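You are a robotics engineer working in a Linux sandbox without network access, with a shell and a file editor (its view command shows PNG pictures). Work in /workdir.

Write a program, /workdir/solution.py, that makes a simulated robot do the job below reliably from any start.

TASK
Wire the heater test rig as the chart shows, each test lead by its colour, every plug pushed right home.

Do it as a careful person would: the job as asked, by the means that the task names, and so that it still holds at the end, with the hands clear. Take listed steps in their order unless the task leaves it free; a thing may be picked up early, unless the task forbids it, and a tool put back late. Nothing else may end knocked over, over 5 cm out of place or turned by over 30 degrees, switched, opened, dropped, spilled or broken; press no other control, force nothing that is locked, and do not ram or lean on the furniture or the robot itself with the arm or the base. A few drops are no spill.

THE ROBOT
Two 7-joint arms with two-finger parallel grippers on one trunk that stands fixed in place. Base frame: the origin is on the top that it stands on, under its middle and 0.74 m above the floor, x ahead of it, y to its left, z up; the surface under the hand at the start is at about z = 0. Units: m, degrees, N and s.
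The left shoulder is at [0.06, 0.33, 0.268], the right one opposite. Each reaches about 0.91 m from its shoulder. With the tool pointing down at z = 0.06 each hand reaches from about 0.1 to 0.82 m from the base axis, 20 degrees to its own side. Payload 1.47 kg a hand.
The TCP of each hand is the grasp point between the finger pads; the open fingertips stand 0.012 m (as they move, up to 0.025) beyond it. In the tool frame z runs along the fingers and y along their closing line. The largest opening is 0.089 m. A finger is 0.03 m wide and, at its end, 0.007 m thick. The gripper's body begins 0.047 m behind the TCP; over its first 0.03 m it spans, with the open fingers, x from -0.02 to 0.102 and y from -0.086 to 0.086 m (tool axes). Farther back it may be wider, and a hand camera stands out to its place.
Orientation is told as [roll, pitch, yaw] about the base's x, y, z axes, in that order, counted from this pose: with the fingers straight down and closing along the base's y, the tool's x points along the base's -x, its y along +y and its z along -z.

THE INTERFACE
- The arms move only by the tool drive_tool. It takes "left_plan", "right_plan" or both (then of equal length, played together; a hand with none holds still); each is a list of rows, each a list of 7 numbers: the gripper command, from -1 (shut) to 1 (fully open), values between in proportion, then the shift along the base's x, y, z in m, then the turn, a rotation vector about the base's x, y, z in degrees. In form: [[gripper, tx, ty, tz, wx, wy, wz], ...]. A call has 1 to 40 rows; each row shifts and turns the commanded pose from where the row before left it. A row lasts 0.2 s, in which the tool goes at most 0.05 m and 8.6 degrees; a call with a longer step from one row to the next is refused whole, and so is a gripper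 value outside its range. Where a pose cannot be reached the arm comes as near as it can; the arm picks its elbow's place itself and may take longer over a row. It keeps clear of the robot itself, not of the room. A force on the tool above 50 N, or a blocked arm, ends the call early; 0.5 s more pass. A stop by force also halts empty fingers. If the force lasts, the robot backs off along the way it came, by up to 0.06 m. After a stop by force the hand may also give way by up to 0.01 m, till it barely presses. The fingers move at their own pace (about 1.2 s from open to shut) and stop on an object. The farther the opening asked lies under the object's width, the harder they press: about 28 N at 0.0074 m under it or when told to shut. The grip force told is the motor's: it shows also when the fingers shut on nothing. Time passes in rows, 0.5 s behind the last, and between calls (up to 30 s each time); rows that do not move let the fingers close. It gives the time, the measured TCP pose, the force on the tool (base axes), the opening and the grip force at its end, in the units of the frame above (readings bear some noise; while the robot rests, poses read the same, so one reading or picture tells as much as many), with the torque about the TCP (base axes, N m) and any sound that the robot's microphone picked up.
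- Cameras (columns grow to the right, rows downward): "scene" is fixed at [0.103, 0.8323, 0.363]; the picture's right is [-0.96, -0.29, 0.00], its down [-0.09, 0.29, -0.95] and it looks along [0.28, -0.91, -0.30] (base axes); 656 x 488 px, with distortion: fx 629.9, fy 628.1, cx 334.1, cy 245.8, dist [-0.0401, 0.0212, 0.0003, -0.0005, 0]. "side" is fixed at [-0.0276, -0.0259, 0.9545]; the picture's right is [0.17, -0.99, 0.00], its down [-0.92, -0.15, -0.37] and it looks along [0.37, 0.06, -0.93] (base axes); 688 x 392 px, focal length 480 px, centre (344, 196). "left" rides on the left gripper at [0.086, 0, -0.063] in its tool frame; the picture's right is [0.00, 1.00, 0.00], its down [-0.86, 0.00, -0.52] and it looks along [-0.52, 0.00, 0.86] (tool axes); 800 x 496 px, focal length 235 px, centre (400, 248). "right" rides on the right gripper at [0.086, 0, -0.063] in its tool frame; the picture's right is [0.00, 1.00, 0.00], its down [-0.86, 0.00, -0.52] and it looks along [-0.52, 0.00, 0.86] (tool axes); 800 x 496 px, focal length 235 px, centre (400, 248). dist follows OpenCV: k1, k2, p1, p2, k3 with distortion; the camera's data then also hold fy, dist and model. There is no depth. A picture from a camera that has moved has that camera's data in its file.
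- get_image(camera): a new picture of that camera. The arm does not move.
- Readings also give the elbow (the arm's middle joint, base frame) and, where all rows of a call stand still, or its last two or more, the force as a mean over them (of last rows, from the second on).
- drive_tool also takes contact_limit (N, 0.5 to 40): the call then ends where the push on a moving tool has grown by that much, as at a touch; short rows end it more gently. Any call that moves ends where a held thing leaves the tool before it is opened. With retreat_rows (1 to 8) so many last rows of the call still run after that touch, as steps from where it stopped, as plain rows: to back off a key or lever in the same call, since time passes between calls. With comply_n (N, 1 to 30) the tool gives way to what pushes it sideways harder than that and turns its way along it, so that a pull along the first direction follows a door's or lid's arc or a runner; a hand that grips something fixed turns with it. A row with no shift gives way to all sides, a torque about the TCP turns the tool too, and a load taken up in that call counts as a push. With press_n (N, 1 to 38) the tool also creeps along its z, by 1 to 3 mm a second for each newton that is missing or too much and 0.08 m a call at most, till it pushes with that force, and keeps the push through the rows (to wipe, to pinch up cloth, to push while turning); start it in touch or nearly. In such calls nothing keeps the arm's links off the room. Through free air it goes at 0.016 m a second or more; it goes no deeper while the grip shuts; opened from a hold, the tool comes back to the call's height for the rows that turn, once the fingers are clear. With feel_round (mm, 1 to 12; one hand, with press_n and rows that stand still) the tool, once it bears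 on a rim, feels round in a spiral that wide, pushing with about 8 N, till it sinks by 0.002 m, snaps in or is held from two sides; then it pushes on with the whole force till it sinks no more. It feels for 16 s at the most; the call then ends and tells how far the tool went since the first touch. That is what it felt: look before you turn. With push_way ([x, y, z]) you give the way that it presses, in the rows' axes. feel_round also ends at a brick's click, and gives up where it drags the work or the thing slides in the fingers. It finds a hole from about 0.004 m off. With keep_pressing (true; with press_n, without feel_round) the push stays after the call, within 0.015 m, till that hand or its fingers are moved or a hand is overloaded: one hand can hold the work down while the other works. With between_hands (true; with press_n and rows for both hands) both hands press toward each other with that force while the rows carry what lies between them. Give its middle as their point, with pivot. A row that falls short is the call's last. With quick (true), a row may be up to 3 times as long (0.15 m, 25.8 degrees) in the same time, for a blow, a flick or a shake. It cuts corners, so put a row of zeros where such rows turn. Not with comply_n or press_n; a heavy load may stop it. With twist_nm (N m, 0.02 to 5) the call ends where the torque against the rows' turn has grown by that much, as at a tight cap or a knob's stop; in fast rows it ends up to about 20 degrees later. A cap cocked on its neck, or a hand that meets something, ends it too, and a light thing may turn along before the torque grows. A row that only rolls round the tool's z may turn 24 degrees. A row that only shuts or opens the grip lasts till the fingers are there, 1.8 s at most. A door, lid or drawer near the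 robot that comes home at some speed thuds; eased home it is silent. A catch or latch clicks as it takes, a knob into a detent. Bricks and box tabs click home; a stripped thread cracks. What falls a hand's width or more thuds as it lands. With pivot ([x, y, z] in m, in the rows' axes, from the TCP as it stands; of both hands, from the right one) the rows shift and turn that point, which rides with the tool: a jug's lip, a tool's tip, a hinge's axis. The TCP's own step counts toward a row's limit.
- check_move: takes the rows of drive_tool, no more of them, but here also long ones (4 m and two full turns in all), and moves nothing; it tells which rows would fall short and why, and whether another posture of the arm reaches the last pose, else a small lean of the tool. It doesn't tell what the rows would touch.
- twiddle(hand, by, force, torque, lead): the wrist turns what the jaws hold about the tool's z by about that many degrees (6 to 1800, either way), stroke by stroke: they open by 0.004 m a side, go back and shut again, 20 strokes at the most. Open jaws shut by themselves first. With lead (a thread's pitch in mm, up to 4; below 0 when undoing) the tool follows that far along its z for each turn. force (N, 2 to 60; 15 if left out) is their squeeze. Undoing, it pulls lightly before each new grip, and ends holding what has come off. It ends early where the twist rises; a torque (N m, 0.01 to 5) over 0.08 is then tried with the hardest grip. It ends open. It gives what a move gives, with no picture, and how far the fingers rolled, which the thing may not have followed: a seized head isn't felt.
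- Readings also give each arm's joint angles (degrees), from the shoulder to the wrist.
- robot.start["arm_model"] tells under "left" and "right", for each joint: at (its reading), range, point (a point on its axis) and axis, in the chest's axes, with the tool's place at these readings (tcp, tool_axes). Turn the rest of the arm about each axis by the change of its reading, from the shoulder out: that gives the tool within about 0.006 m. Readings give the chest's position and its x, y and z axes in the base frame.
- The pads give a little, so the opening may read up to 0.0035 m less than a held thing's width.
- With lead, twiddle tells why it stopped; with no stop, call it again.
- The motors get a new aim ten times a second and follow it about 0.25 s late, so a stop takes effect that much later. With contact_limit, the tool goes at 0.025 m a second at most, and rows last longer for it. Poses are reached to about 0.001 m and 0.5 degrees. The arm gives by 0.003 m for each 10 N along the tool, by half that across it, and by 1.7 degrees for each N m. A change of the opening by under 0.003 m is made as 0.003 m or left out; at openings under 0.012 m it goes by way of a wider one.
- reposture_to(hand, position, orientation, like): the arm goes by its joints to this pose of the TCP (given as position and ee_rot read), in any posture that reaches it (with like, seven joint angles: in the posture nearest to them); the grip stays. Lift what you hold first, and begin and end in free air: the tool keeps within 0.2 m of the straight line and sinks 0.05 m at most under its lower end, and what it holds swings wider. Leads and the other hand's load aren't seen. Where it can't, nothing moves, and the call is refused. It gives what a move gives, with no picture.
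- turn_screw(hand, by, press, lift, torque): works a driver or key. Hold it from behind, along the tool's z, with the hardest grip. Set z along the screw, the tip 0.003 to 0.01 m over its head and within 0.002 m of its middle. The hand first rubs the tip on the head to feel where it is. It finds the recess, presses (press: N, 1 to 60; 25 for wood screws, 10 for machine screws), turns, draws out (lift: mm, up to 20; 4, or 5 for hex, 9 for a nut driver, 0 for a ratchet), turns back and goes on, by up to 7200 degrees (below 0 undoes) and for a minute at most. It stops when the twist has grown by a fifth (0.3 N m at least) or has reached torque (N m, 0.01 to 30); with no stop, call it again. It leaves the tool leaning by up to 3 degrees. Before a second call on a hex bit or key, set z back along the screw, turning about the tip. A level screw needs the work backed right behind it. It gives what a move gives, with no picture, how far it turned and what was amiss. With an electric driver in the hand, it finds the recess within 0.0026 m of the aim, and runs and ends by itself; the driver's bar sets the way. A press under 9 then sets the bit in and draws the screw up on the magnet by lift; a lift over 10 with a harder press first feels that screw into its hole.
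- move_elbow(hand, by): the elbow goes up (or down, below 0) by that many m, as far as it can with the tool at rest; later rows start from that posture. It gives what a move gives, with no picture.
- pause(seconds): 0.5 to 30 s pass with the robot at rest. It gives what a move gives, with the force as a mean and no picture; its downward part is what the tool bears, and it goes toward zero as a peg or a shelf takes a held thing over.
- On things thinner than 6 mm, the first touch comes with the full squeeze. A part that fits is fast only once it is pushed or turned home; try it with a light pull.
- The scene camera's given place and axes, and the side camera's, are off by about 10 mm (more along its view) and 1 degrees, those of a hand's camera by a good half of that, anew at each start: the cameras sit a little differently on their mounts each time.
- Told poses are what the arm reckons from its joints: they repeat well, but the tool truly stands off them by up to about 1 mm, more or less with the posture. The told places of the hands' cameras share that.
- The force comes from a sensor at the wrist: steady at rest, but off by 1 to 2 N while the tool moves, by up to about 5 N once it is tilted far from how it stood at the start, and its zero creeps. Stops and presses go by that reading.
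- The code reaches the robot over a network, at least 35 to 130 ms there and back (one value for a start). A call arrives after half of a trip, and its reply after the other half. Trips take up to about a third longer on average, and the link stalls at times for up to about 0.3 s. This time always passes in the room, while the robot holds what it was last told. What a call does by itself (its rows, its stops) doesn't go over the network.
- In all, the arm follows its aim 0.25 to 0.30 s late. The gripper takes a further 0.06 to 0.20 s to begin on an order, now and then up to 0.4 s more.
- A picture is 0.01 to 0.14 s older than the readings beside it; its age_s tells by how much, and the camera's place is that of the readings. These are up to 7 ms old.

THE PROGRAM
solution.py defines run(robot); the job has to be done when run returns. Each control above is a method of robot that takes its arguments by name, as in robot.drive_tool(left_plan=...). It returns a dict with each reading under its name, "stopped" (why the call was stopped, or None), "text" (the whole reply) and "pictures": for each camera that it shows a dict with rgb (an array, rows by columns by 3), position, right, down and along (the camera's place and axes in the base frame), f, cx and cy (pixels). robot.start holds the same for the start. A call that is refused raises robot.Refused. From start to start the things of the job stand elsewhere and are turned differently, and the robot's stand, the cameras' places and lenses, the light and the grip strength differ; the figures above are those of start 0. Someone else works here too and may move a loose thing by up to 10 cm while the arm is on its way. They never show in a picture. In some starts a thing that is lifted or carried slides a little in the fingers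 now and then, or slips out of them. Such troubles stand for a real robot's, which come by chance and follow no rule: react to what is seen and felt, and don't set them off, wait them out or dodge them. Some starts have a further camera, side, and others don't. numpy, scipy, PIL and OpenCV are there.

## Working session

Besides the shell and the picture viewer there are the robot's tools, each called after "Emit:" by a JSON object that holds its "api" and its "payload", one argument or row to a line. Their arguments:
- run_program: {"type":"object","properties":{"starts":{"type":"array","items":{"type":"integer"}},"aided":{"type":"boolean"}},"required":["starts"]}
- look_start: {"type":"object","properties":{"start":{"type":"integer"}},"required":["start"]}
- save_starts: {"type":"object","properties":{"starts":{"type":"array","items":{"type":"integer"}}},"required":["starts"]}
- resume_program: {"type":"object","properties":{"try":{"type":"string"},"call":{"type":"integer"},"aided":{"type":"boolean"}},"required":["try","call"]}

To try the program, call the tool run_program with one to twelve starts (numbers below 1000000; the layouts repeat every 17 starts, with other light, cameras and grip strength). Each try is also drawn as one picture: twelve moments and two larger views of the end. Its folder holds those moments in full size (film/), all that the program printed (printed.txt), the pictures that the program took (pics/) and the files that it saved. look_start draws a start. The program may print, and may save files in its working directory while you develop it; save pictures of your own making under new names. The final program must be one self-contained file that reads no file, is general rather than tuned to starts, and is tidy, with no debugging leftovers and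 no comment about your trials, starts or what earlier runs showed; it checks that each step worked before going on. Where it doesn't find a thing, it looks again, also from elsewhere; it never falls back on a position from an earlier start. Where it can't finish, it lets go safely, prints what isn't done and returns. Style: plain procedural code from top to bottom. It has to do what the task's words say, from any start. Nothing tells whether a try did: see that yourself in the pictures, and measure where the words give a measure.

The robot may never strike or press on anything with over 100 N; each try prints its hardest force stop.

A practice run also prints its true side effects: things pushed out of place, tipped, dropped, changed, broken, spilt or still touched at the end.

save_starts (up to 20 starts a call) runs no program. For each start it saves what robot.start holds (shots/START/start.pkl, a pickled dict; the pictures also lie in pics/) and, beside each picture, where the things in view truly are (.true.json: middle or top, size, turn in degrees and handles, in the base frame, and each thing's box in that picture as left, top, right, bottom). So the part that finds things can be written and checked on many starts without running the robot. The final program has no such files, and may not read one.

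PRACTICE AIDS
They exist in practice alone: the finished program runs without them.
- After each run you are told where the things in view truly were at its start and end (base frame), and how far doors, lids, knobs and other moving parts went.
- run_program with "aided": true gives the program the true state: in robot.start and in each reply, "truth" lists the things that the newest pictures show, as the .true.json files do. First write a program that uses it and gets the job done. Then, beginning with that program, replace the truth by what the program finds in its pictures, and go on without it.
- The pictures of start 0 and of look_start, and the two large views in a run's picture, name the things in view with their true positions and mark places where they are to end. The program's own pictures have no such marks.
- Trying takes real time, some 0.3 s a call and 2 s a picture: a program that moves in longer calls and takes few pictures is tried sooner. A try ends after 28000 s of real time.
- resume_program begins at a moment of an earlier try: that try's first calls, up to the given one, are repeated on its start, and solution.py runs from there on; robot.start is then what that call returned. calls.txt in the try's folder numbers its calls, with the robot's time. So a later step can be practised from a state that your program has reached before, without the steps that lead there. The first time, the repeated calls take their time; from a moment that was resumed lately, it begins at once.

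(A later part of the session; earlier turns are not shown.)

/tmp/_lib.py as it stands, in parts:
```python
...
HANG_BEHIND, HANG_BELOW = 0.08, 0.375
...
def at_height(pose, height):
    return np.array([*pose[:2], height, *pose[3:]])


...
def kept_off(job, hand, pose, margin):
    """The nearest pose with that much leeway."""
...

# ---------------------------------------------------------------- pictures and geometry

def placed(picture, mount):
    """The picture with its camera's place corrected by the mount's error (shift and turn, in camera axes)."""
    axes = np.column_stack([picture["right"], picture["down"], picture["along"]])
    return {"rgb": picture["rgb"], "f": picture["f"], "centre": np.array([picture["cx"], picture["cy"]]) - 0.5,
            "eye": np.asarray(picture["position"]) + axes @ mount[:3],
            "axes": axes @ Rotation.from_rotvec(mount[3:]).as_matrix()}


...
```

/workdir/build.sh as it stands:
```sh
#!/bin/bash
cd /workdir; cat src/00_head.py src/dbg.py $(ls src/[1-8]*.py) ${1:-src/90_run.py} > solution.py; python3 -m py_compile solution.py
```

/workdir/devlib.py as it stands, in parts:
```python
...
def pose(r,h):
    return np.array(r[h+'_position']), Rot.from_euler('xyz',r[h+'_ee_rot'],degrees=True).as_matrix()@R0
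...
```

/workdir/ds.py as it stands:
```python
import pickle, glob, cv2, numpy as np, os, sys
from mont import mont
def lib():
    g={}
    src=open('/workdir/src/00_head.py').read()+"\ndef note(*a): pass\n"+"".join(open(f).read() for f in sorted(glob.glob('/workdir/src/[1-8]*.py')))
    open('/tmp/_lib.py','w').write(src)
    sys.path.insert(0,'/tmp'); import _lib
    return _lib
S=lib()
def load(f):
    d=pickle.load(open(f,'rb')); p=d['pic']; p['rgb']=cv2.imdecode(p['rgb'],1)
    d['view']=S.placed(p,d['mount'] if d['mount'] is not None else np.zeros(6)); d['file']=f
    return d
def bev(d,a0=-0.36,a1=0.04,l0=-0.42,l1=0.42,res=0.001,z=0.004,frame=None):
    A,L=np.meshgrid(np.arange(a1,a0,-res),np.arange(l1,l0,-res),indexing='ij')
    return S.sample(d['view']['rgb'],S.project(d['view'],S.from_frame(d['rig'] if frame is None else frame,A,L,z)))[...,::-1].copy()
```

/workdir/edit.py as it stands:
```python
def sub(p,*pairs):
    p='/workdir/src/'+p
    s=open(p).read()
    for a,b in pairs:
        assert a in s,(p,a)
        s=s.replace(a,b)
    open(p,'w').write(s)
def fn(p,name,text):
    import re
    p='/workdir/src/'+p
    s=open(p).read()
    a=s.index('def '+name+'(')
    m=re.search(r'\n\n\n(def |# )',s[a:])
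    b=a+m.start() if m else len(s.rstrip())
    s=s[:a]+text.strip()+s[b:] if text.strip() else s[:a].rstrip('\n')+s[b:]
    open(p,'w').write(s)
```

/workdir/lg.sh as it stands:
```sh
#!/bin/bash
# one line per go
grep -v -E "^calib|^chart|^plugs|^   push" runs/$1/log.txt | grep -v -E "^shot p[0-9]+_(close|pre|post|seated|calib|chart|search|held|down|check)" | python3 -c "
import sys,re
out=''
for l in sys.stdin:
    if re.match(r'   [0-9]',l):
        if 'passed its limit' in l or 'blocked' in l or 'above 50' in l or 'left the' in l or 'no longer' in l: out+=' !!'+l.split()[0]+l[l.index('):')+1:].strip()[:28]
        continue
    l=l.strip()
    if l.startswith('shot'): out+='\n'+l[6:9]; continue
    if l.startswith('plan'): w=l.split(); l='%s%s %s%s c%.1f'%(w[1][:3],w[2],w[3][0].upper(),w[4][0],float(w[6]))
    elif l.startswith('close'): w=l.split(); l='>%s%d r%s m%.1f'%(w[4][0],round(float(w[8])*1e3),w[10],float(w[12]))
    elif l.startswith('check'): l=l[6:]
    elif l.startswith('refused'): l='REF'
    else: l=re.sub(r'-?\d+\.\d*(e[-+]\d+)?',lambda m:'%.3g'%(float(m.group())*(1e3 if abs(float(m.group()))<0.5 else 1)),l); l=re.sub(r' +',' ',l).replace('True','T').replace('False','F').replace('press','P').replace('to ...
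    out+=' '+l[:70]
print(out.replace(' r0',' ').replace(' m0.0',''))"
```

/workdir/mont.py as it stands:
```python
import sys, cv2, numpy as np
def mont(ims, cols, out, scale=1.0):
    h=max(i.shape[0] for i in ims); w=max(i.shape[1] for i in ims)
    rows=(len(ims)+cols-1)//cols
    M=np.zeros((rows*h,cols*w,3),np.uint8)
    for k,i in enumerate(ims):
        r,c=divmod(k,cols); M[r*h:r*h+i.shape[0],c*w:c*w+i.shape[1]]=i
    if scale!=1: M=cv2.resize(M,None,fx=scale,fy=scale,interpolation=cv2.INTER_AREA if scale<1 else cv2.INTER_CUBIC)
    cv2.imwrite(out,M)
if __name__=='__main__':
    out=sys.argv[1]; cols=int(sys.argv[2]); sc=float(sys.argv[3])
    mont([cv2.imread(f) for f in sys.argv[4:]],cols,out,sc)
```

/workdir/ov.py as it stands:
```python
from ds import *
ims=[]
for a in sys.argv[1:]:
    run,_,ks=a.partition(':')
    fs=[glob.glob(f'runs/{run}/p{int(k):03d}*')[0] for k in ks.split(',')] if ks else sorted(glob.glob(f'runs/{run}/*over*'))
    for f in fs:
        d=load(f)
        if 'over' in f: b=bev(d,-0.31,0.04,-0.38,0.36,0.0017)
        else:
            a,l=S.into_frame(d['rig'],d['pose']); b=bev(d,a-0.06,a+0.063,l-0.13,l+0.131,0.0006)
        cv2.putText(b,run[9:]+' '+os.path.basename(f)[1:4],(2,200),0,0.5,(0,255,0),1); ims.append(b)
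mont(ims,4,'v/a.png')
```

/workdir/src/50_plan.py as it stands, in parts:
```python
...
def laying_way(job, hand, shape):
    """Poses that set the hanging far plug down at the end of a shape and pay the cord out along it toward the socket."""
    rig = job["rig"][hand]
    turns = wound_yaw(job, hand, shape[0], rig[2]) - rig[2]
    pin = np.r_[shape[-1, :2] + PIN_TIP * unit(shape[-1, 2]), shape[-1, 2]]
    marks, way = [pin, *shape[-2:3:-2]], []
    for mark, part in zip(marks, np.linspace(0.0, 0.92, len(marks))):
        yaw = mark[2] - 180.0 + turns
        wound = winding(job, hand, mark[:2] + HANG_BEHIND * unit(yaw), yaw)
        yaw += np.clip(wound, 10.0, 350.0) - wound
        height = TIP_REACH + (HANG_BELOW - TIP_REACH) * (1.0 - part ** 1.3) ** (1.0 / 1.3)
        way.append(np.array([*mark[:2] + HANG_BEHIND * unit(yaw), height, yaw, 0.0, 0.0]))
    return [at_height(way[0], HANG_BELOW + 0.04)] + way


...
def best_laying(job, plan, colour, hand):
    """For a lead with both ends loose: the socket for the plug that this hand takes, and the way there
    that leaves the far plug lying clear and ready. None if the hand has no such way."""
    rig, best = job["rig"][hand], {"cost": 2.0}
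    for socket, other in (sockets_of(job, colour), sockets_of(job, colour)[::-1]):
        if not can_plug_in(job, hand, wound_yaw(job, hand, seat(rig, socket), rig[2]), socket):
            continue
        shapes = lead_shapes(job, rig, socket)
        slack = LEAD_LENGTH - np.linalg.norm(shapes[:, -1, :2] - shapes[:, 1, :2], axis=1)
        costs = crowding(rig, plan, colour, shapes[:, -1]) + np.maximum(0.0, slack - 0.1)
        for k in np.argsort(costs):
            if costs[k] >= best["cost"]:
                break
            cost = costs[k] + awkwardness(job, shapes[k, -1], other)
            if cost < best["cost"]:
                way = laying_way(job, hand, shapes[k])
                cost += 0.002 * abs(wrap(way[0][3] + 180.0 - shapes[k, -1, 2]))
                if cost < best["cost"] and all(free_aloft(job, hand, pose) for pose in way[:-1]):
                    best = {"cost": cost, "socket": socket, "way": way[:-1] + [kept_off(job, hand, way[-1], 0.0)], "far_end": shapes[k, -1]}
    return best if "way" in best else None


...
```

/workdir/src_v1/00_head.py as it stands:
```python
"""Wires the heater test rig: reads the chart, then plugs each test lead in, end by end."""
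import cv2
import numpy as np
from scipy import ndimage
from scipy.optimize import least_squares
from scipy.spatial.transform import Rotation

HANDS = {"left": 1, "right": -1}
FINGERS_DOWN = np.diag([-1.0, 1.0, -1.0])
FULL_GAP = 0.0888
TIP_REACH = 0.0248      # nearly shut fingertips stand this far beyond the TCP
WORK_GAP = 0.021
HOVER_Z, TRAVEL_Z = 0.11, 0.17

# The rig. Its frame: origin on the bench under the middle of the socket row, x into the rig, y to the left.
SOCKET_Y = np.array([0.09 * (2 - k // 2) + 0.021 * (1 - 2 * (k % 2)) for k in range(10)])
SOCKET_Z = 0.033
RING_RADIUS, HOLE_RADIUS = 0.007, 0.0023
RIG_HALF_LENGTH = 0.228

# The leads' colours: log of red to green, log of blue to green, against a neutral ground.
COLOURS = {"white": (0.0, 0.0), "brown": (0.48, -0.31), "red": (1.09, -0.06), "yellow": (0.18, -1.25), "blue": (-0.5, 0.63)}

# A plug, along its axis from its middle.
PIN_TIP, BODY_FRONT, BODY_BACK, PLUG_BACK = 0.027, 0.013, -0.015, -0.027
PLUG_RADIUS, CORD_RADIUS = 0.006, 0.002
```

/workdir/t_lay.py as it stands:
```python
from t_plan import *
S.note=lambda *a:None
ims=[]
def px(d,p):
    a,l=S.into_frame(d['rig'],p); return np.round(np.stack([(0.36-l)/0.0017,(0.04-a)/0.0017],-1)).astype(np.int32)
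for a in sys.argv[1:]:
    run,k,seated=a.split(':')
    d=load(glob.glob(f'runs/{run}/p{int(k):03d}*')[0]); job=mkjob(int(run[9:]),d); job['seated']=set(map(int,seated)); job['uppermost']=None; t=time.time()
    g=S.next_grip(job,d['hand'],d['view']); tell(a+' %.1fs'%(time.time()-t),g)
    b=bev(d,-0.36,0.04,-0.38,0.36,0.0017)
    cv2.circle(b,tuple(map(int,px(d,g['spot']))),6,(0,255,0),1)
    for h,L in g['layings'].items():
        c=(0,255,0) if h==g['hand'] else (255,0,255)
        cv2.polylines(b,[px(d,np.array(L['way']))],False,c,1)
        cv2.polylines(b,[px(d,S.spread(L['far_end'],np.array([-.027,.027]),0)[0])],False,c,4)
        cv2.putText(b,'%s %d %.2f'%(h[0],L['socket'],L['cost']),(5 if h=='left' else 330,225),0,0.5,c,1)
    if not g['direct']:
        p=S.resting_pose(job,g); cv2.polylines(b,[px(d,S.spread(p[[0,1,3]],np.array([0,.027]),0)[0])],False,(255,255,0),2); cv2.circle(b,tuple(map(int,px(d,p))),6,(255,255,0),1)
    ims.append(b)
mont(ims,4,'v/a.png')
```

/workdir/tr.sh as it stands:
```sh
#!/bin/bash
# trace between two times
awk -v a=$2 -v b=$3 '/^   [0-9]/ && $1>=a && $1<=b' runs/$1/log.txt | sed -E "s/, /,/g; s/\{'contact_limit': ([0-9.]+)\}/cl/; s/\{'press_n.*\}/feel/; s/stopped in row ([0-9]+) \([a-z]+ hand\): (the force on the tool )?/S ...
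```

View /workdir/v/a.png

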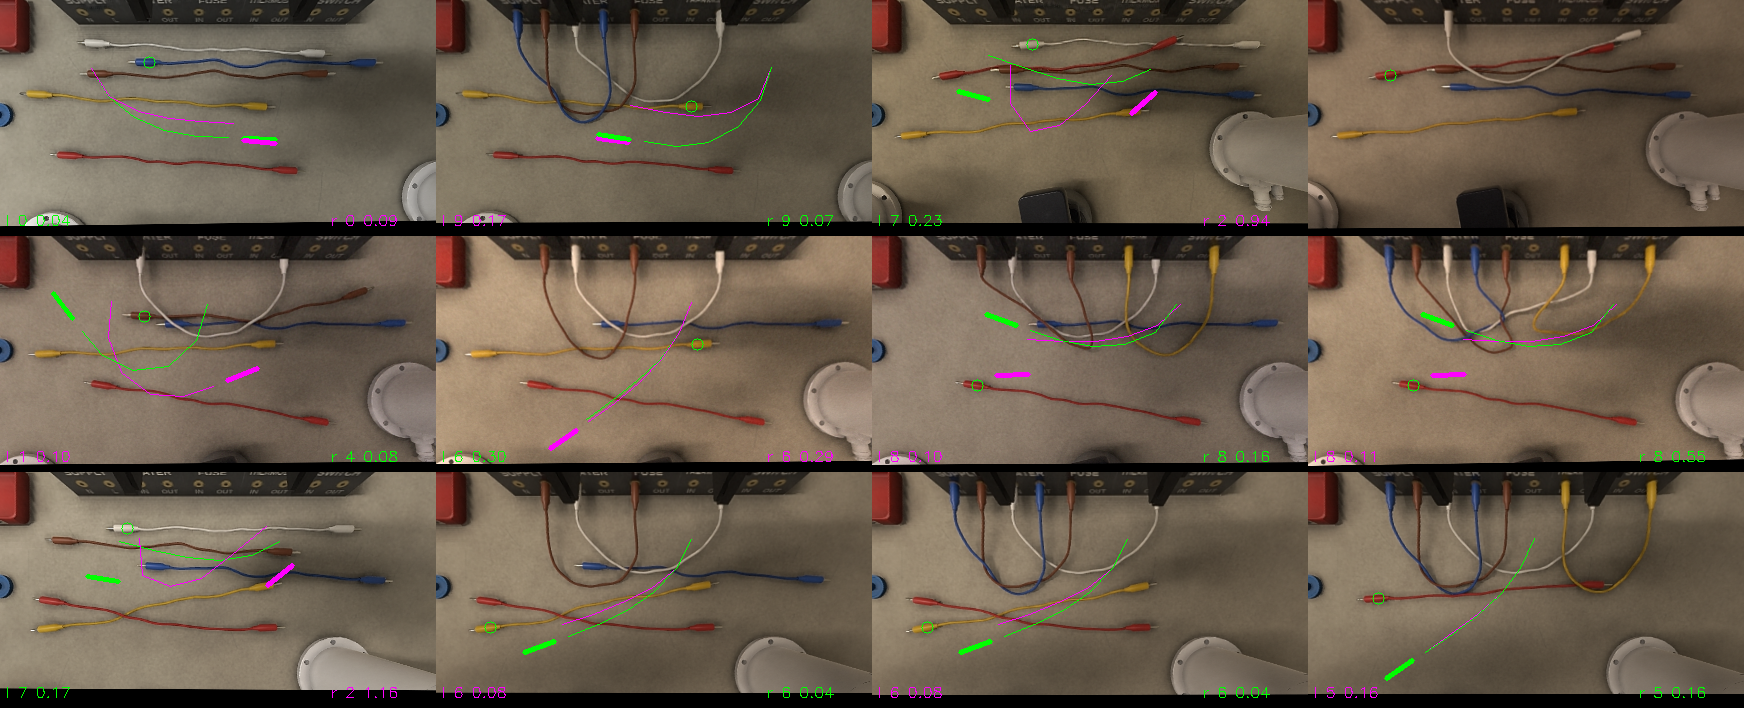

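```bash
cd /workdir && cat > /tmp/e4.py <<'E'
import sys; sys.path.insert(0,'/workdir')
from edit import *
sub('50_plan.py',
('''    return [at_height(way[0], HANG_BELOW + 0.04)] + way''',
 '''    return [at_height(way[0], HANG_BELOW + 0.04), way[0]] + [kept_off(job, hand, pose, 0.046 * (pose[2] > 0.14)) for pose in way[1:]]'''),
('"way": way[:-1] + [kept_off(job, hand, way[-1], 0.0)]','"way": way'))
E
python3 /tmp/e4.py; sed -i 's/^S.note=lambda \*a:None/S.note=print if os.environ.get("V") else (lambda *a:None)/' t_lay.py; V=1 python3 t_lay.py 012_start17:12: 012_start25:16:2  012_start23:37:01234679; ./build.sh
```

```text
plugs white [[-0.05, -0.175, -90.661, 0.973], [-0.033, 0.201, 85.122, 0.968]]
plugs brown [[-0.085, 0.196, 90.231, 0.982], [-0.085, -0.18, -90.703, 0.976]]
plugs red [[-0.249, -0.129, -93.581, 0.984], [-0.223, 0.247, 85.603, 0.978]]
plugs yellow [[-0.12, 0.298, 87.235, 0.979], [-0.14, -0.078, -93.958, 0.979]]
plugs blue [[-0.066, 0.115, 87.848, 0.973], [-0.067, -0.261, -88.204, 0.967]]
012_start17:12: 2.5s blue 0 left direct cost 0.00 along -0.008 roll 0 mess 0.00 80
plugs white [[-0.019, -0.189, -72.884, 0.89]]
plugs brown [[-0.073, -0.246, -89.201, 0.968], [-0.077, 0.129, 87.892, 0.862]]
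plugs red [[-0.088, 0.229, 97.346, 0.978], [-0.042, -0.144, -77.66, 0.924]]
plugs yellow [[-0.15, -0.082, -84.746, 0.981], [-0.189, 0.293, 95.98, 0.973]]
plugs blue [[-0.108, 0.104, 86.184, 0.977], [-0.121, -0.272, -90.072, 0.976]]
012_start25:16:2 1.9s red 5 left direct cost 0.10 along -0.008 roll 0 mess 0.00 87
plugs red [[-0.274, -0.182, -98.969, 0.983], [-0.212, 0.189, 79.826, 0.981]]
012_start23:37:01234679 0.6s red 5 right direct cost 0.27 along -0.008 roll 0 mess 0.00 66
```

Emit:
{"api": "run_program", "payload": {
  "starts": [17,25,23,18],
  "aided": true
}}

```text
start 17: the program ran to its end; ended at 771 s after 352 calls; force stops 0; side effects: none; picture: runs/014_start17/film.png
truly, at the start (base frame, m): white test lead middle [0.363, 0.032, 0.003]; white banana plug middle [0.396, 0.218, 0.006], turned 13.0 degrees; white banana plug middle [0.329, -0.154, 0.006], turned 112.0 degrees; brown test lead middle [0.318, 0.034, 0.003]; brown banana plug middle [0.344, 0.221, 0.006], turned 145.0 degrees; brown banana plug middle [0.294, -0.154, 0.006], turned 10.0 degrees; blue test lead middle [0.328, -0.048, 0.003]; blue banana plug middle [0.353, 0.139, 0.006], turned 41.0 degrees; blue banana plug middle [0.302, -0.236, 0.006], turned 131.0 degrees; yellow test lead middle [0.287, 0.139, 0.003]; yellow banana plug middle [0.323, 0.325, 0.006], turned 147.0 degrees; yellow banana plug middle [0.253, -0.046, 0.006], turned 15.0 degrees; red test lead middle [0.178, 0.103, 0.003]; red banana plug middle [0.215, 0.288, 0.006], turned 12.0 degrees; red banana plug middle [0.139, -0.082, 0.006], turned 137.0 degrees; wiring chart middle [0.608, -0.023, 0.133], turned -96.0 degrees
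truly, at the end (base frame, m): white test lead middle [0.307, 0.026, 0.019]; white banana plug middle [0.378, -0.094, 0.032], turned 49.0 degrees; white banana plug middle [0.407, 0.126, 0.032], turned 83.0 degrees; brown test lead middle [0.305, 0.118, 0.018]; brown banana plug middle [0.395, 0.037, 0.032], turned 59.0 degrees; brown banana plug middle [0.413, 0.174, 0.032], turned 112.0 degrees; blue test lead middle [0.311, 0.162, 0.014]; blue banana plug middle [0.419, 0.215, 0.032], turned 25.0 degrees; blue banana plug middle [0.401, 0.084, 0.032], turned 177.0 degrees; yellow test lead middle [0.276, -0.106, 0.015]; yellow banana plug middle [0.383, -0.052, 0.032], turned -73.0 degrees; yellow banana plug middle [0.365, -0.183, 0.032], turned 111.0 degrees; red test lead middle [0.282, -0.061, 0.018]; red banana plug middle [0.39, -0.005, 0.032], turned -179.0 degrees; red banana plug middle [0.372, -0.142, 0.032], turned -124.0 degrees
[0, 1, 2, 3, 4, 5, 6, 7, 8, 9]

start 25: the program ran to its end; ended at 1127 s after 497 calls; force stops 0; side effects: none; picture: runs/014_start25/film.png
truly, at the start (base frame, m): white test lead middle [0.269, -0.18, 0.003]; white banana plug middle [0.298, 0.007, 0.006], turned 126.0 degrees; white banana plug middle [0.232, -0.365, 0.006], turned 171.0 degrees; brown test lead middle [0.231, -0.138, 0.003]; brown banana plug middle [0.263, 0.048, 0.006], turned -6.0 degrees; brown banana plug middle [0.202, -0.325, 0.006], turned 30.0 degrees; blue test lead middle [0.191, -0.156, 0.003]; blue banana plug middle [0.23, 0.029, 0.006], turned 36.0 degrees; blue banana plug middle [0.151, -0.341, 0.006], turned 127.0 degrees; yellow test lead middle [0.169, 0.038, 0.003]; yellow banana plug middle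 [0.183, 0.227, 0.006], turned 153.0 degrees; yellow banana plug middle [0.156, -0.15, 0.006], turned 21.0 degrees; red test lead middle [0.257, -0.04, 0.003]; red banana plug middle [0.271, 0.147, 0.006], turned 1.0 degrees; red banana plug middle [0.259, -0.227, 0.01], turned 174.0 degrees; wiring chart middle [0.523, -0.131, 0.133], turned -100.0 degrees
truly, at the end (base frame, m): white test lead middle [0.223, -0.081, 0.014]; white banana plug middle [0.288, -0.202, 0.032], turned 78.0 degrees; white banana plug middle [0.325, 0.017, 0.032], turned 81.0 degrees; brown test lead middle [0.223, 0.012, 0.017]; brown banana plug middle [0.31, -0.072, 0.032], turned 55.0 degrees; brown banana plug middle [0.335, 0.064, 0.032], turned 86.0 degrees; blue test lead middle [0.234, 0.065, 0.018]; blue banana plug middle [0.342, 0.105, 0.032], turned -85.0 degrees; blue banana plug middle [0.319, -0.025, 0.032], turned -100.0 degrees; yellow test lead middle [0.197, -0.233, 0.023]; yellow banana plug middle [0.295, -0.161, 0.032], turned 80.0 degrees; yellow banana plug middle [0.272, -0.291, 0.032], turned 80.0 degrees; red test lead middle [0.198, -0.154, 0.013]; red banana plug middle [0.279, -0.249, 0.032], turned 67.0 degrees; red banana plug middle [0.303, -0.113, 0.032], turned -111.0 degrees
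[0, 1, 2, 3, 4, 5, 6, 7, 8, 9]

start 23: the program ran to its end; ended at 1147 s after 511 calls; force stops 0; side effects: none; picture: runs/014_start23/film.png
truly, at the start (base frame, m): white test lead middle [0.33, -0.069, 0.003]; white banana plug middle [0.369, 0.115, 0.006], turned 1.0 degrees; white banana plug middle [0.313, -0.257, 0.006], turned 132.0 degrees; brown test lead middle [0.285, -0.135, 0.003]; brown banana plug middle [0.317, 0.051, 0.006], turned 154.0 degrees; brown banana plug middle [0.26, -0.322, 0.006], turned 22.0 degrees; blue test lead middle [0.234, -0.163, 0.003]; blue banana plug middle [0.276, 0.021, 0.006], turned 35.0 degrees; blue banana plug middle [0.189, -0.347, 0.006], turned 125.0 degrees; yellow test lead middle [0.242, 0.06, 0.003]; yellow banana plug middle [0.279, 0.246, 0.006], turned 147.0 degrees; yellow banana plug middle [0.207, -0.125, 0.006], turned 14.0 degrees; red test lead middle [0.134, -0.007, 0.003]; red banana plug middle [0.207, 0.167, 0.006], turned 0.0 degrees; red banana plug middle [0.059, -0.18, 0.006], turned 126.0 degrees; wiring chart middle [0.571, -0.117, 0.133], turned -104.0 degrees
truly, at the end (base frame, m): white test lead middle [0.278, -0.041, 0.016]; white banana plug middle [0.332, -0.173, 0.032], turned 72.0 degrees; white banana plug middle [0.384, 0.043, 0.032], turned 77.0 degrees; brown test lead middle [0.279, 0.03, 0.028]; brown banana plug middle [0.362, -0.045, 0.032], turned -26.0 degrees; brown banana plug middle [0.392, 0.09, 0.032], turned -148.0 degrees; blue test lead middle [0.345, 0.057, 0.027]; blue banana plug middle [0.405, 0.13, 0.032], turned -104.0 degrees; blue banana plug middle [0.374, 0.002, 0.032], turned -104.0 degrees; yellow test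 lead middle [0.246, -0.159, 0.024]; yellow banana plug middle [0.342, -0.132, 0.032], turned 76.0 degrees; yellow banana plug middle [0.31, -0.26, 0.032], turned 76.0 degrees; red test lead middle [0.242, -0.124, 0.015]; red banana plug middle [0.352, -0.085, 0.032], turned 76.0 degrees; red banana plug middle [0.32, -0.22, 0.032], turned 76.0 degrees
[0, 1, 2, 3, 4, 5, 6, 7, 8, 9]

start 18: the program ran to its end; ended at 841 s after 379 calls; force stops 0; side effects: none; picture: runs/014_start18/film.png
truly, at the start (base frame, m): white test lead middle [0.326, -0.192, 0.003]; white banana plug middle [0.351, -0.005, 0.006], turned 15.0 degrees; white banana plug middle [0.3, -0.379, 0.006], turned 114.0 degrees; brown test lead middle [0.309, -0.086, 0.003]; brown banana plug middle [0.344, 0.099, 0.006], turned 139.0 degrees; brown banana plug middle [0.275, -0.272, 0.006], turned 9.0 degrees; blue test lead middle [0.245, -0.234, 0.003]; blue banana plug middle [0.281, -0.049, 0.006], turned 30.0 degrees; blue banana plug middle [0.208, -0.42, 0.006], turned 134.0 degrees; yellow test lead middle [0.212, -0.045, 0.003]; yellow banana plug middle [0.201, 0.143, 0.006], turned 149.0 degrees; yellow banana plug middle [0.223, -0.234, 0.006], turned 9.0 degrees; red test lead middle [0.19, -0.046, 0.004]; red banana plug middle [0.247, 0.134, 0.006], turned 164.0 degrees; red banana plug middle [0.152, -0.23, 0.006], turned -5.0 degrees; wiring chart middle [0.594, -0.192, 0.133], turned -98.0 degrees
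truly, at the end (base frame, m): white test lead middle [0.293, -0.152, 0.013]; white banana plug middle [0.362, -0.273, 0.032], turned 76.0 degrees; white banana plug middle [0.391, -0.053, 0.032], turned 84.0 degrees; brown test lead middle [0.288, -0.063, 0.017]; brown banana plug middle [0.379, -0.142, 0.032], turned 78.0 degrees; brown banana plug middle [0.397, -0.005, 0.032], turned 179.0 degrees; blue test lead middle [0.296, -0.018, 0.017]; blue banana plug middle [0.386, -0.094, 0.032], turned 74.0 degrees; blue banana plug middle [0.403, 0.037, 0.032], turned -171.0 degrees; yellow test lead middle [0.264, -0.302, 0.02]; yellow banana plug middle [0.366, -0.231, 0.032], turned 68.0 degrees; yellow banana plug middle [0.35, -0.362, 0.032], turned -107.0 degrees; red test lead middle [0.267, -0.238, 0.015]; red banana plug middle [0.355, -0.32, 0.032], turned 82.0 degrees; red banana plug middle [0.374, -0.183, 0.032], turned 82.0 degrees
[0, 1, 2, 3, 4, 5, 6, 7, 8, 9]
```

```bash
cd /workdir; for s in 17 18 23 25; do echo == $s; ./lg.sh 014_start$s | sed -E 's/spy \[ ?-?[0-9.]{1,3} -?[0-9.]+ -[12][0-9] ?\]//' | cut -c1-190; done; python3 ov.py 014_start17 014_start18
```

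```text
== 17

012 blu0 Ld c0.0 >d-8  t 11.6 0.4 fly 0 40 [ -195 -80 -92 ]  spy [-47 -19 -353] feel 5.2 off [ 15.3 -0 -0.1] P 15 0.5 T OK
014 blu3 Rd c0.0 >d-8  t 11.6 0.2 feel 5.6 off [ 11.6 -0.2 0 ] P 14 4.8 T OK
016 whi7 Ld c0.3 >d-8 r8 t 12 0.3 fly 2 40 [ -174 -141 -72 ] spy [-72 -40 -352]  P 13 7.3 T OK
018 whi7 Rd c0.1 >d-8  t 11.6 0.5 feel 5.2 off [ 13.6 -0.5 0.2] P 13 2.7 T OK
020 bro4 Ld c0.0 >d-8  t 11.6 0.7 fly 1 40 [ -189 -121 -89 ] spy [-68 -44 -349]  feel 6.9 off [ 15 -0 -0.7] P 19 0.2 T OK
022 bro4 Rd c0.0 >d-8  t 11.6 0.1 feel 4.7 off [ 10.8 -1.1 -0.3] P 16 4.3 T OK
024 yel9 Rd c0.0 >d-8  t 11.6 0.2 fly 9 70 [-192 46 77 ] spy [-53 18 -351]  feel 5.9 off [ 11.7 -1 0.7] P 16 3.2 T OK
026 yel6 Rd c0.0 >d-8  t 11.6 0.1 feel 5.5 off [ 11.5 -0.1 0.3] P 16 4.5 T OK
028 red8 Rd c0.2 >d-8  t 11.6 0.3 fly 8 20 [-257 19 88 ] spy [-43 7 -352]  feel 4.4 off [ 15.2 0 -0.3] P 18 0.4 T OK
030 red5 Rd c0.0 >d-8 
032 red5 Rd c1.9 >d-20  t 11.6 -0.1 P 16 7.9 T OK 0:0.93/-0.6 1:0.96/-1.8 2:0.95/-0.0 3:0.92/-0.5 4:0.95/-1.8 5:0.95/-0.7 6:0.92/-3.6 7:0.96/-1.7 8:0.94/-1.2 9:0.96/-1.7
037
== 18

012 whi2 Rd c0.2 >d-8 r-4 t 11.5 0.4 fly 7 50 [-141 186 80 ]  spy [-55 40 -350 ] feel 1 off [ 9.9 -0.9 -1.3] P 15 5.7 T OK
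014 whi2 Ld c0.0 >d-8  t 12.3 -0.1 feel 5.6 off [12.2 0.4 0.2] P 14 3.4 T OK
016 bro1 Rd c0.0 >d-8  t 11.5 0.1 fly 4 40 [-270 200 94 ]  spy [-66 45 -349] feel 2.9 off [ 18.6 0.1 -1.6] P 21 0 T OK
018 bro1 Rd c0.0 >d-8 
020 bro1 Rd c1.9 >d-20  t 11.5 0.3 feel 2.6 off [ 12.5 -0.4 0.5] P 15 4.8 T OK
022 yel6 Rd c0.1 >d-8  t 11.5 0 fly 6 50 [ -256 185 110 ]  spy [-69 38 -349] feel 1.5 off [ 10.2 -1.4 -0.1] P 13 4.2 T OK
024 yel9 Rd c0.1 >d-12  t 11.5 0.2 feel 3.7 off [ 14.3 -1.4 0 ] P 14 1.1 T OK
026 red5 Rd c0.0 >d-8  t 11.5 0.6 fly 8 140 [-181 129 90 ]  spy [-79 23 -349] feel 0.4 off [ 8.6 -1.5 -1.8] P 19 6.2 T OK
028 red5 Ld c0.8 >d-4  m0.7 t 12.3 3.8 feel 3 off [ 9.3 -0.7 -0.4] P 22 1.3 F P 23 5.1 T OK
030 blu0 Rd c6.2 >d-4  m0.2 t 11.5 0.3 fly 3 50 [-166 277 57 ]  spy [-49 35 -352] feel 4.6 off [ 9.8 -0.8 -0.8] P 17 5.2 T OK
032 blu0 Rd c0.0 >d-8  t 11.5 0 P 25 4.7 F P 15 5 T OK 0:0.93/-0.8 1:0.96/-2.2 2:0.95/0.4 3:0.91/-0.4 4:0.95/-1.4 5:0.95/-1.2 6:0.95/-1.2 7:0.96/-0.8 8:0.94/-0.1 9:0.97/-2.4
037
== 23

012 whi2 Rd c0.3 >d-8 r-8 t 12.2 -0 fly 7 30 [-101 189 70 ]  spy [-60 36 -351] feel 1.6 off [ 13.2 0.7 -0.7] P 18 3.4 T OK
014 whi2 Ld c0.0 >d-8  t 11.8 0.3 P 13 8.7 T OK
016 bro4 Ld c0.6 >d-8  t 11.8 0.2 fly 1 100 [ -195 -51 -68 ] spy [-82 -23 -354]  feel 4.8 off [ 11.4 -0 -1.5] P 23 -0.1 F P 39 1.6 F pulled F OK
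018 bro4 Ld c0.3 >d-8  t 11.8 0.1 P 13 8.9 T OK
020 yel6 Rd c0.1 >d-8  t 11.8 0.1 fly 9 50 [-192 46 77 ]  spy [-88 17 -348] !!406.3: the arm was blocked (forea lay [-108 280 93.5]
022 yel6 Rd c0.0 >d-8  t 11.8 0 fly 9 60 [-186 31 70 ]  spy [-84 -0 -332] !!503.8: the arm was blocked (forea lay [-72 260 75]
024 yel9 Rd c0.0 >d-8  t 11.8 0 fly 9 70 [-184 17 66 ] spy [-92 -10 -337]  feel 4.4 off [10.5 0 0.2] P 18 4.5 T OK
026 yel6 Ld c0.0 >d-8  t 11.8 0.3 P 15 6.5 T OK
028 red5 Rd c0.3 >d-8  t 11.8 0.1 fly 8 0 [-240 76 93 ]  spy [-74 32 -349] !!727.8: the arm was blocked (upper lay [-132 220 79.7] !!729.2: the arm was blocked; the c !!731.1: the arm was bl
030 red5 Rd c0.0 >d-8  t 11.8 0.4 fly 8 30 [-230 51 82 ] spy [-65 32 -347]  feel 1.7 off [ 10.6 0.2 -1.2] P 17 5.7 T OK
032 red5 Ld c0.2 >d-8  t 11.8 0.4 feel 4.3 off [10.2 0.1 0.1] P 21 4 T OK
034
035
036
037 blu0 Ld c9.0 >r4  m1.4 t 12.5 3.9 lay [-204 80 87.6] !!910.5: the held thing left the to
039 blu0 Ld c10.8 >d-4  m3.9 t 11.8 4.5 fly 0 10 [ -210 -40 -82 ] lay [-204 40 85.7]
041 blu0 Ld c4.6 >r12  m0.4 t 11.8 4.4 lay [-204 120 83.5]
043 blu0 Ld c0.1 >d-8  t 12.2 0.4 fly 0 10 [ -210 -40 -82 ]  spy [-39 -29 -351] feel 2.7 off [ 11.2 0.6 -0.7] P 13 4.7 T OK
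045 blu3 Rd c0.8 >d-4  m0.5 t 11.8 3.6 feel 2 off [ 11.3 0.3 -0.8] P 23 -0.4 F P 22 6.6 T OK 0:0.94/-1.1 1:0.97/1.4 2:0.95/0.2 3:0.76/-0.5 4:0.95/-1.2 5:0.96/-0.6 6:0.93/-2.9 7:0.94/-1.5 8:0
050
== 25

012 whi2 Rd c0.5 >d-8 r-12 t 12.5 -0.2 fly 7 90 [-204 128 79 ]  spy [-63 44 -351] feel 1.8 off [ 11 -0.6 0.7] P 22 5 T OK
014 whi2 Ld c0.0 >d-12  t 11.9 0.2 feel 2.7 off [ 11 0.9 -1.6] P 23 1.6 F P 12 2.6 T OK
016 red5 Ld c0.1 >d-8  t 11.6 0.3 fly 8 160 [-201 123 95 ]  spy [-69 0 -353] feel -1 off [ 10.1 1.1 -3 ] P 25 -0.2 F P 16 5.2 T OK
018 red5 Ld c0.4 >d-8  t 11.6 0.2 feel 3.7 off [ 10.2 -0.1 0.3] P 17 3.7 T OK
020 bro1 Rd c0.6 >d-4  m0.8 t 11.6 0.2 fly 4 40 [-102 280 52 ]  spy [-52 38 -351] P 17 5.9 T OK
022 bro1 Rd c0.0 >d-8  t 11.9 0.5 P 13 8.1 T OK
024 yel9 Lr c4.1 >r-57  t 0 4.3
026 yel6 Rr c4.3 >r-47  t 3.2 0.1 lay [-72 220 92.2]
028 yel6 Ld c0.2 >d-8  t 11.6 0.3 fly 9 200 [-195 80 92 ] nofly feel 4.4 off [ 9.9 -0.1 0 ] P 14 4.8 T OK
030 yel9 Lr c5.3 >r-87  t 3.2 0.3 lay [ -204 60 -62.8 ]
032 yel9 Ld c0.5 >d-20  t 11.6 0.3 lay [-204 120 57.2]
034 yel9 Ld c0.2 >d-8  t 11.6 0.4 lay [-108 200 48]
036 yel9 Ld c0.8 >d-4  m0.3 t 11.9 0.4 feel 2.4 off [6.1 0.4 1.8] pulled T lay [-156 160 49.4]
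038 yel9 Ld c0.3 >d-4  m0.1 t 11.6 0 feel 2.1 off [ 7.3 -0.1 0.5] P 23 0.2 F P 19 9.3 T OK
040 blu0 Ld c6.6 >d-4  m0.9 t 11.6 3.7 fly 0 110 [ -182 -3 -62 ]  spy [-66 -17 -356] feel 6.6 off [ 15.4 -1.3 -0.8] P 14 0.1 T OK
042 blu3 Lr c3.7 >r0  t 11.6 0.2 lay [ -180 0 -73.3]
044 blu3 Ld c2.0 >d-20  t 12.5 -0.1 P 16 6.9 T OK 0:0.93/-0.5 1:0.95/-1.2 2:0.95/1.3 3:0.93/-0.6 4:0.94/-0.6 5:0.95/-0.4 6:0.91/-3.5 7:0.93/-0.8 8:0.93/-0.8 9:0.93/-3.2
049
```

View /workdir/v/a.png

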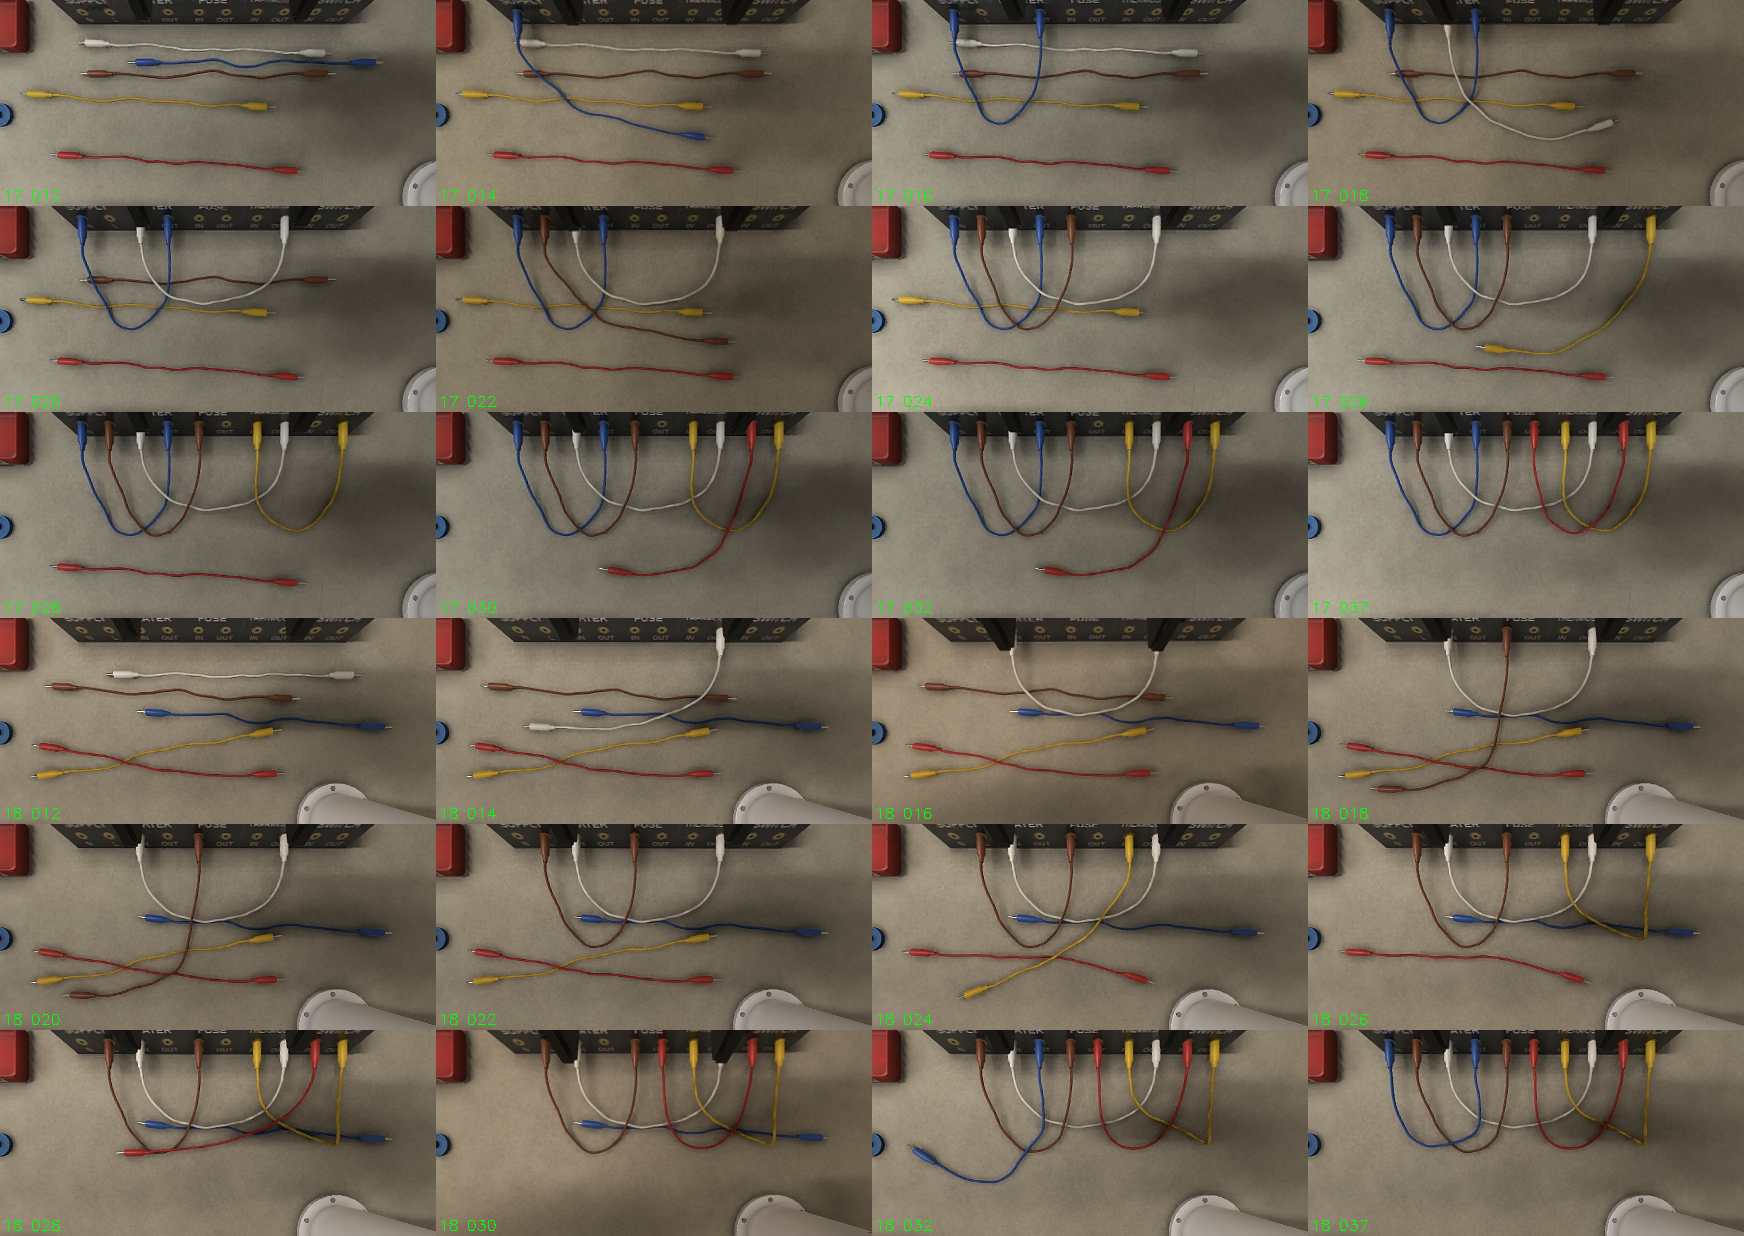

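```bash
cd /workdir && grep -h "blocked" runs/014_start23/log.txt | cut -c1-330 | head -8; echo; ./tr.sh 014_start23 385 412 1 200; echo; grep -n -B14 -A3 "^pulled F" runs/014_start23/log.txt | sed -E 's/ el \[[^]]*\] q \[[^]]*\]//; s/, /,/g' | cut -c1-130; echo; grep -A8 "shot p031" runs/014_start17/log.txt | sed 's/, /,/g' | cut -c1-250
```

```text
   406.3 r 28 [0.2826, -0.1958, 0.1373] [-0.4, -0.1, -53.1] F [0.0, -0.4, -0.2] gap 0.0118 el [0.03, -0.51, 0.5] q [69, -45, -39, 163, -31, 59, -71] {'contact_limit': 7.0}  stopped in row 25 (right hand): the arm was blocked (forearm on something outside); the commanded pose is now 
   503.8 r 27 [0.2869, -0.1914, 0.1464] [-0.2, -0.1, -51.4] F [0.0, -1.0, 0.0] gap 0.0118 el [0.02, -0.5, 0.51] q [67, -43, -36, 161, -28, 60, -74] {'contact_limit': 7.0}  stopped in row 24 (right hand): the arm was blocked (forearm on something outside); the commanded pose is now 
   727.8 r 26 [0.2626, -0.1763, 0.1262] [-0.3, 0.3, -45.9] F [0.2, -1.0, 0.5] gap 0.0118 el [0.23, -0.57, 0.23] q [116, -102, -64, 159, -70, 110, -38] {'contact_limit': 7.0}  stopped in row 24 (right hand): the arm was blocked (upper arm on something outside); the commanded pose is no
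   729.2 r 37 [0.2612, -0.1736, 0.1272] [-0.3, 0.4, -45.4] F [0.1, -1.1, 0.5] gap 0.0118 el [0.22, -0.58, 0.26] q [114, -96, -64, 159, -68, 104, -40] {'contact_limit': 7.0}  stopped in row 2 (right hand): the arm was blocked; the commanded pose is now the measured one
   731.1 r 37 [0.2596, -0.171, 0.1269] [-0.2, 0.8, -45.0] F [0.4, -0.7, 0.3] gap 0.0118 el [0.23, -0.57, 0.23] q [117, -101, -64, 158, -69, 109, -38] {'contact_limit': 7.0}  stopped in row 2 (right hand): the arm was blocked (upper arm on something outside); the commanded pose is now
   733.4 r 20 [0.2563, -0.1681, 0.1114] [-0.3, 1.3, -44.3] F [0.4, -0.7, 0.5] gap 0.0118 el [0.23, -0.57, 0.22] q [116, -103, -68, 160, -72, 109, -39] {'contact_limit': 4.0}  stopped in row 5 (right hand): the arm was blocked (upper arm on something outside); the commanded pose is now
   739.1 r 0 [0.3001, -0.172, 0.2217] [4.0, 1.3, -44.0] F [0.5, -1.0, 0.5] gap 0.0198 el [0.24, -0.57, 0.3] q [119, -91, -50, 146, -58, 108, -45] reposture  stopped (right hand): the arm was blocked (upper arm on something outside); the commanded pose is now the meas
   741.2 r 0 [0.3118, -0.187, 0.2357] [4.4, 1.1, -45.7] F [0.2, -0.9, 0.3] gap 0.0194 el [0.23, -0.57, 0.29] q [119, -93, -48, 144, -58, 112, -45] reposture  stopped (right hand): the arm was blocked (upper arm on something outside); the commanded pose is now the meas

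389.4 r 38 [0.1684,-0.025,0.4134] [0.4,0.0,-116.9] F [0.2,-0.6,-0.5] gap 0.0118 el [0.03,-0.41,0.55] q [71,-27,0,112,0,95,8] cl  
406.3 r 28 [0.2826,-0.1958,0.1373] [-0.4,-0.1,-53.1] F [0.0,-0.4,-0.2] gap 0.0118 el [0.03,-0.51,0.5] q [69,-45,-39,163,-31,59,-71] cl  STOP25 the arm was blocked (forearm on something outside); th

154-   268.9 l 1 [0.3832,0.0918,0.051] [0.1,-0.1,-13.4] F [-0.2,-0.4,0.3] gap 0.0182   
155-   270.7 l 6 [0.3563,0.0968,0.0507] [0.1,-0.1,-13.5] F [0.1,-0.4,0.1] gap 0.0182   
156-   271.9 l 1 [0.3566,0.0978,0.0505] [0.1,-0.1,-13.9] F [0.1,1.0,0.4] gap 0.0072   
157-   273.0 l 2 [0.3566,0.0978,0.0505] [0.1,0.1,-14.0] F [-4.9,1.7,3.0] gap 0.0072   
158-   274.0 l 2 [0.3569,0.0978,0.0505] [0.2,0.6,-14.1] F [-11.1,2.9,4.6] gap 0.0072   
159-   275.0 l 2 [0.3568,0.0978,0.0505] [0.3,0.6,-13.8] F [-14.1,3.5,1.8] gap 0.0072   
160-   276.1 l 2 [0.3569,0.0978,0.0505] [0.3,0.7,-14.1] F [-20.9,4.4,5.5] gap 0.0072   
161-   277.1 l 2 [0.3569,0.0978,0.0504] [0.5,0.4,-14.2] F [-25.8,4.5,3.2] gap 0.0072   
162-   278.1 l 2 [0.3578,0.0975,0.0501] [0.5,0.1,-14.2] F [-28.5,5.9,2.5] gap 0.0072   
163-   279.1 l 2 [0.3583,0.0974,0.0501] [0.5,0.4,-14.3] F [-33.0,6.6,3.2] gap 0.0076   
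164-   280.1 l 2 [0.3582,0.0974,0.05] [0.9,0.5,-14.4] F [-38.4,8.5,4.2] gap 0.0076   
165-press 39 0.0016 False
166-   282.0 l 6 [0.3599,0.0966,0.0523] [-0.3,-0.7,-13.4] F [10.4,-0.6,0.1] gap 0.0076   
167-   284.3 l 7 [0.3493,0.0987,0.0531] [-0.4,-1.1,-13.4] F [6.6,0.3,-1.4] gap 0.003 {'contact_limit': 12.0}  stopped in row 7 (le
168:pulled False
169-SEATED
170-   286.4 l 1 [0.3507,0.0984,0.053] [-0.4,-1.1,-13.3] F [-0.1,-0.3,0.0] gap 0.0194   
171-   287.8 l 4 [0.3456,0.1011,0.1171] [-0.1,0.1,-13.6] F [0.1,-0.3,0.0] gap 0.0194   

shot p031_close_red.pkl
close red 5 right direct cost 0.00 along -0.008 roll 0 mess 0.00 [ 0.1827  0.1003 72.4444] 432
   696.1 r 1 [0.1798,0.0909,0.1205] [-0.3,0.0,72.4] F [-0.8,-0.6,0.7] gap 0.0188 el [0.16,-0.29,0.55] q [175,-17,-99,132,-24,48,-161]   
   697.7 r 4 [0.1827,0.093,0.0709] [0.1,-0.4,72.0] F [-0.4,-0.6,0.7] gap 0.0188 el [0.33,-0.3,0.4] q [175,-64,-92,129,-70,72,-132]   
   698.5 r 13 [0.1826,0.0927,0.0707] [0.0,-0.4,72.0] F [-0.3,-0.6,0.7] gap 0.0188 el [0.33,-0.3,0.4] q [175,-63,-92,129,-70,72,-132] {'contact_limit': 5.0}  
   699.3 r 1 [0.1826,0.0927,0.0707] [0.0,-0.4,72.0] F [-0.4,-0.6,0.8] gap 0.0188 el [0.33,-0.3,0.4] q [175,-63,-92,129,-70,72,-132]   
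   700.5 r 3 [0.1823,0.0923,0.1202] [0.1,-0.4,72.0] F [-0.6,-0.4,0.6] gap 0.0188 el [0.32,-0.31,0.42] q [173,-61,-85,127,-64,76,-134]   
   701.7 r 3 [0.1825,0.092,0.1698] [0.0,-0.4,72.0] F [-0.8,-0.3,0.9] gap 0.0188 el [0.31,-0.31,0.43] q [172,-60,-78,124,-59,82,-135]   
   705.9 r 0 [0.2843,0.031,0.2401] [0.1,9.0,-7.4] F [-1.2,-0.2,1.0] gap 0.0188 el [0.05,-0.29,0.56] q [0,-9,51,120,16,71,-128] reposture  
```

```bash
cd /workdir && sed -n 138,153p runs/014_start23/log.txt | sed -E 's/ el \[[^]]*\] q \[[^]]*\]//; s/, /,/g' | cut -c1-200; python3 - <<'E'
from ds import *
ims=[]
for k in (18,47):
    d=load(glob.glob(f'runs/014_start23/p{k:03d}*')[0]); print(d['file'])
    ims.append(bev(d,-0.09,0.03,0.04,0.24,0.0004,0.033))
    ims.append(bev(d,-0.30,0.06,-0.3,0.3,0.0012))
mont(ims,4,'v/a.png')
ims=[]
for s in range(17):
    st=pickle.load(open(f'shots/{s}/start.pkl','rb')); v=S.placed(st['pictures']['scene'],np.zeros(6))
    b=bev({'view':v},-0.1,0.8,-1.1,0.1,0.004,0.0,frame=[0,0,0])
    for y in (-0.33,-0.5,-0.6,-0.7): cv2.line(b,(int((0.1-y)/0.004),150),(int((0.1-y)/0.004),225),(0,255,0),1)
    cv2.putText(b,str(s),(2,20),0,0.6,(0,255,0),1); ims.append(b)
mont(ims,6,'v/b.png')
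E
```

```text
   227.4 l 35 [0.1609,-0.0192,0.4144] [-0.3,0.2,98.2] F [-0.1,-0.3,-0.2] gap 0.0118 {'contact_limit': 7.0}  
spy [-0.082 -0.023 -0.354]
spy [ 0.007 -0.    -0.019]
   246.2 l 27 [0.3414,0.1143,0.0853] [0.2,0.0,-1.8] F [-0.2,-0.3,0.0] gap 0.0118 {'contact_limit': 7.0}  
   248.0 l 5 [0.3563,0.098,0.0895] [-0.2,-0.2,-13.7] F [-0.1,-0.3,0.0] gap 0.0118 {'contact_limit': 7.0}  
   250.4 l 9 [0.367,0.0957,0.0527] [-0.2,-0.2,-13.7] F [-0.3,-0.3,0.0] gap 0.0118 {'contact_limit': 8.0}  
   252.5 l 8 [0.3769,0.0936,0.0504] [0.2,-0.2,-13.7] F [3.7,-2.1,-5.7] gap 0.0118 {'contact_limit': 5.0}  stopped in row 8 (left hand): the force on the tool changed by as much as was asked; the comma
feel 0.0048
   261.9 l 4 [0.3832,0.0914,0.0509] [1.3,0.9,-13.5] F [-1.0,-0.3,0.5] gap 0.0118 {'press_n': 10.0,'feel_round': 5.0,'push_way': [0.9713984274518387,-0.23745545928467285,0.0]}  stopped in row 4 (left h
off [ 0.0114 -0.     -0.0015]
   263.0 l 2 [0.3832,0.0914,0.0509] [1.3,0.8,-13.4] F [-9.2,3.3,7.1] gap 0.0118   
   264.0 l 2 [0.383,0.0914,0.0509] [1.4,0.3,-13.5] F [-9.6,1.0,0.7] gap 0.0118   
   265.0 l 2 [0.383,0.0914,0.0509] [1.5,0.3,-13.5] F [-18.3,3.9,5.6] gap 0.0118   
   266.1 l 2 [0.3831,0.0913,0.051] [1.8,0.3,-13.7] F [-22.0,5.2,4.2] gap 0.0118   
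press 23 -0.0001 False
   267.4 l 3 [0.3832,0.0919,0.051] [0.1,-0.1,-13.5] F [4.6,-0.8,-2.6] gap 0.0118   
runs/014_start23/p018_over.pkl
runs/014_start23/p047_check.pkl
```

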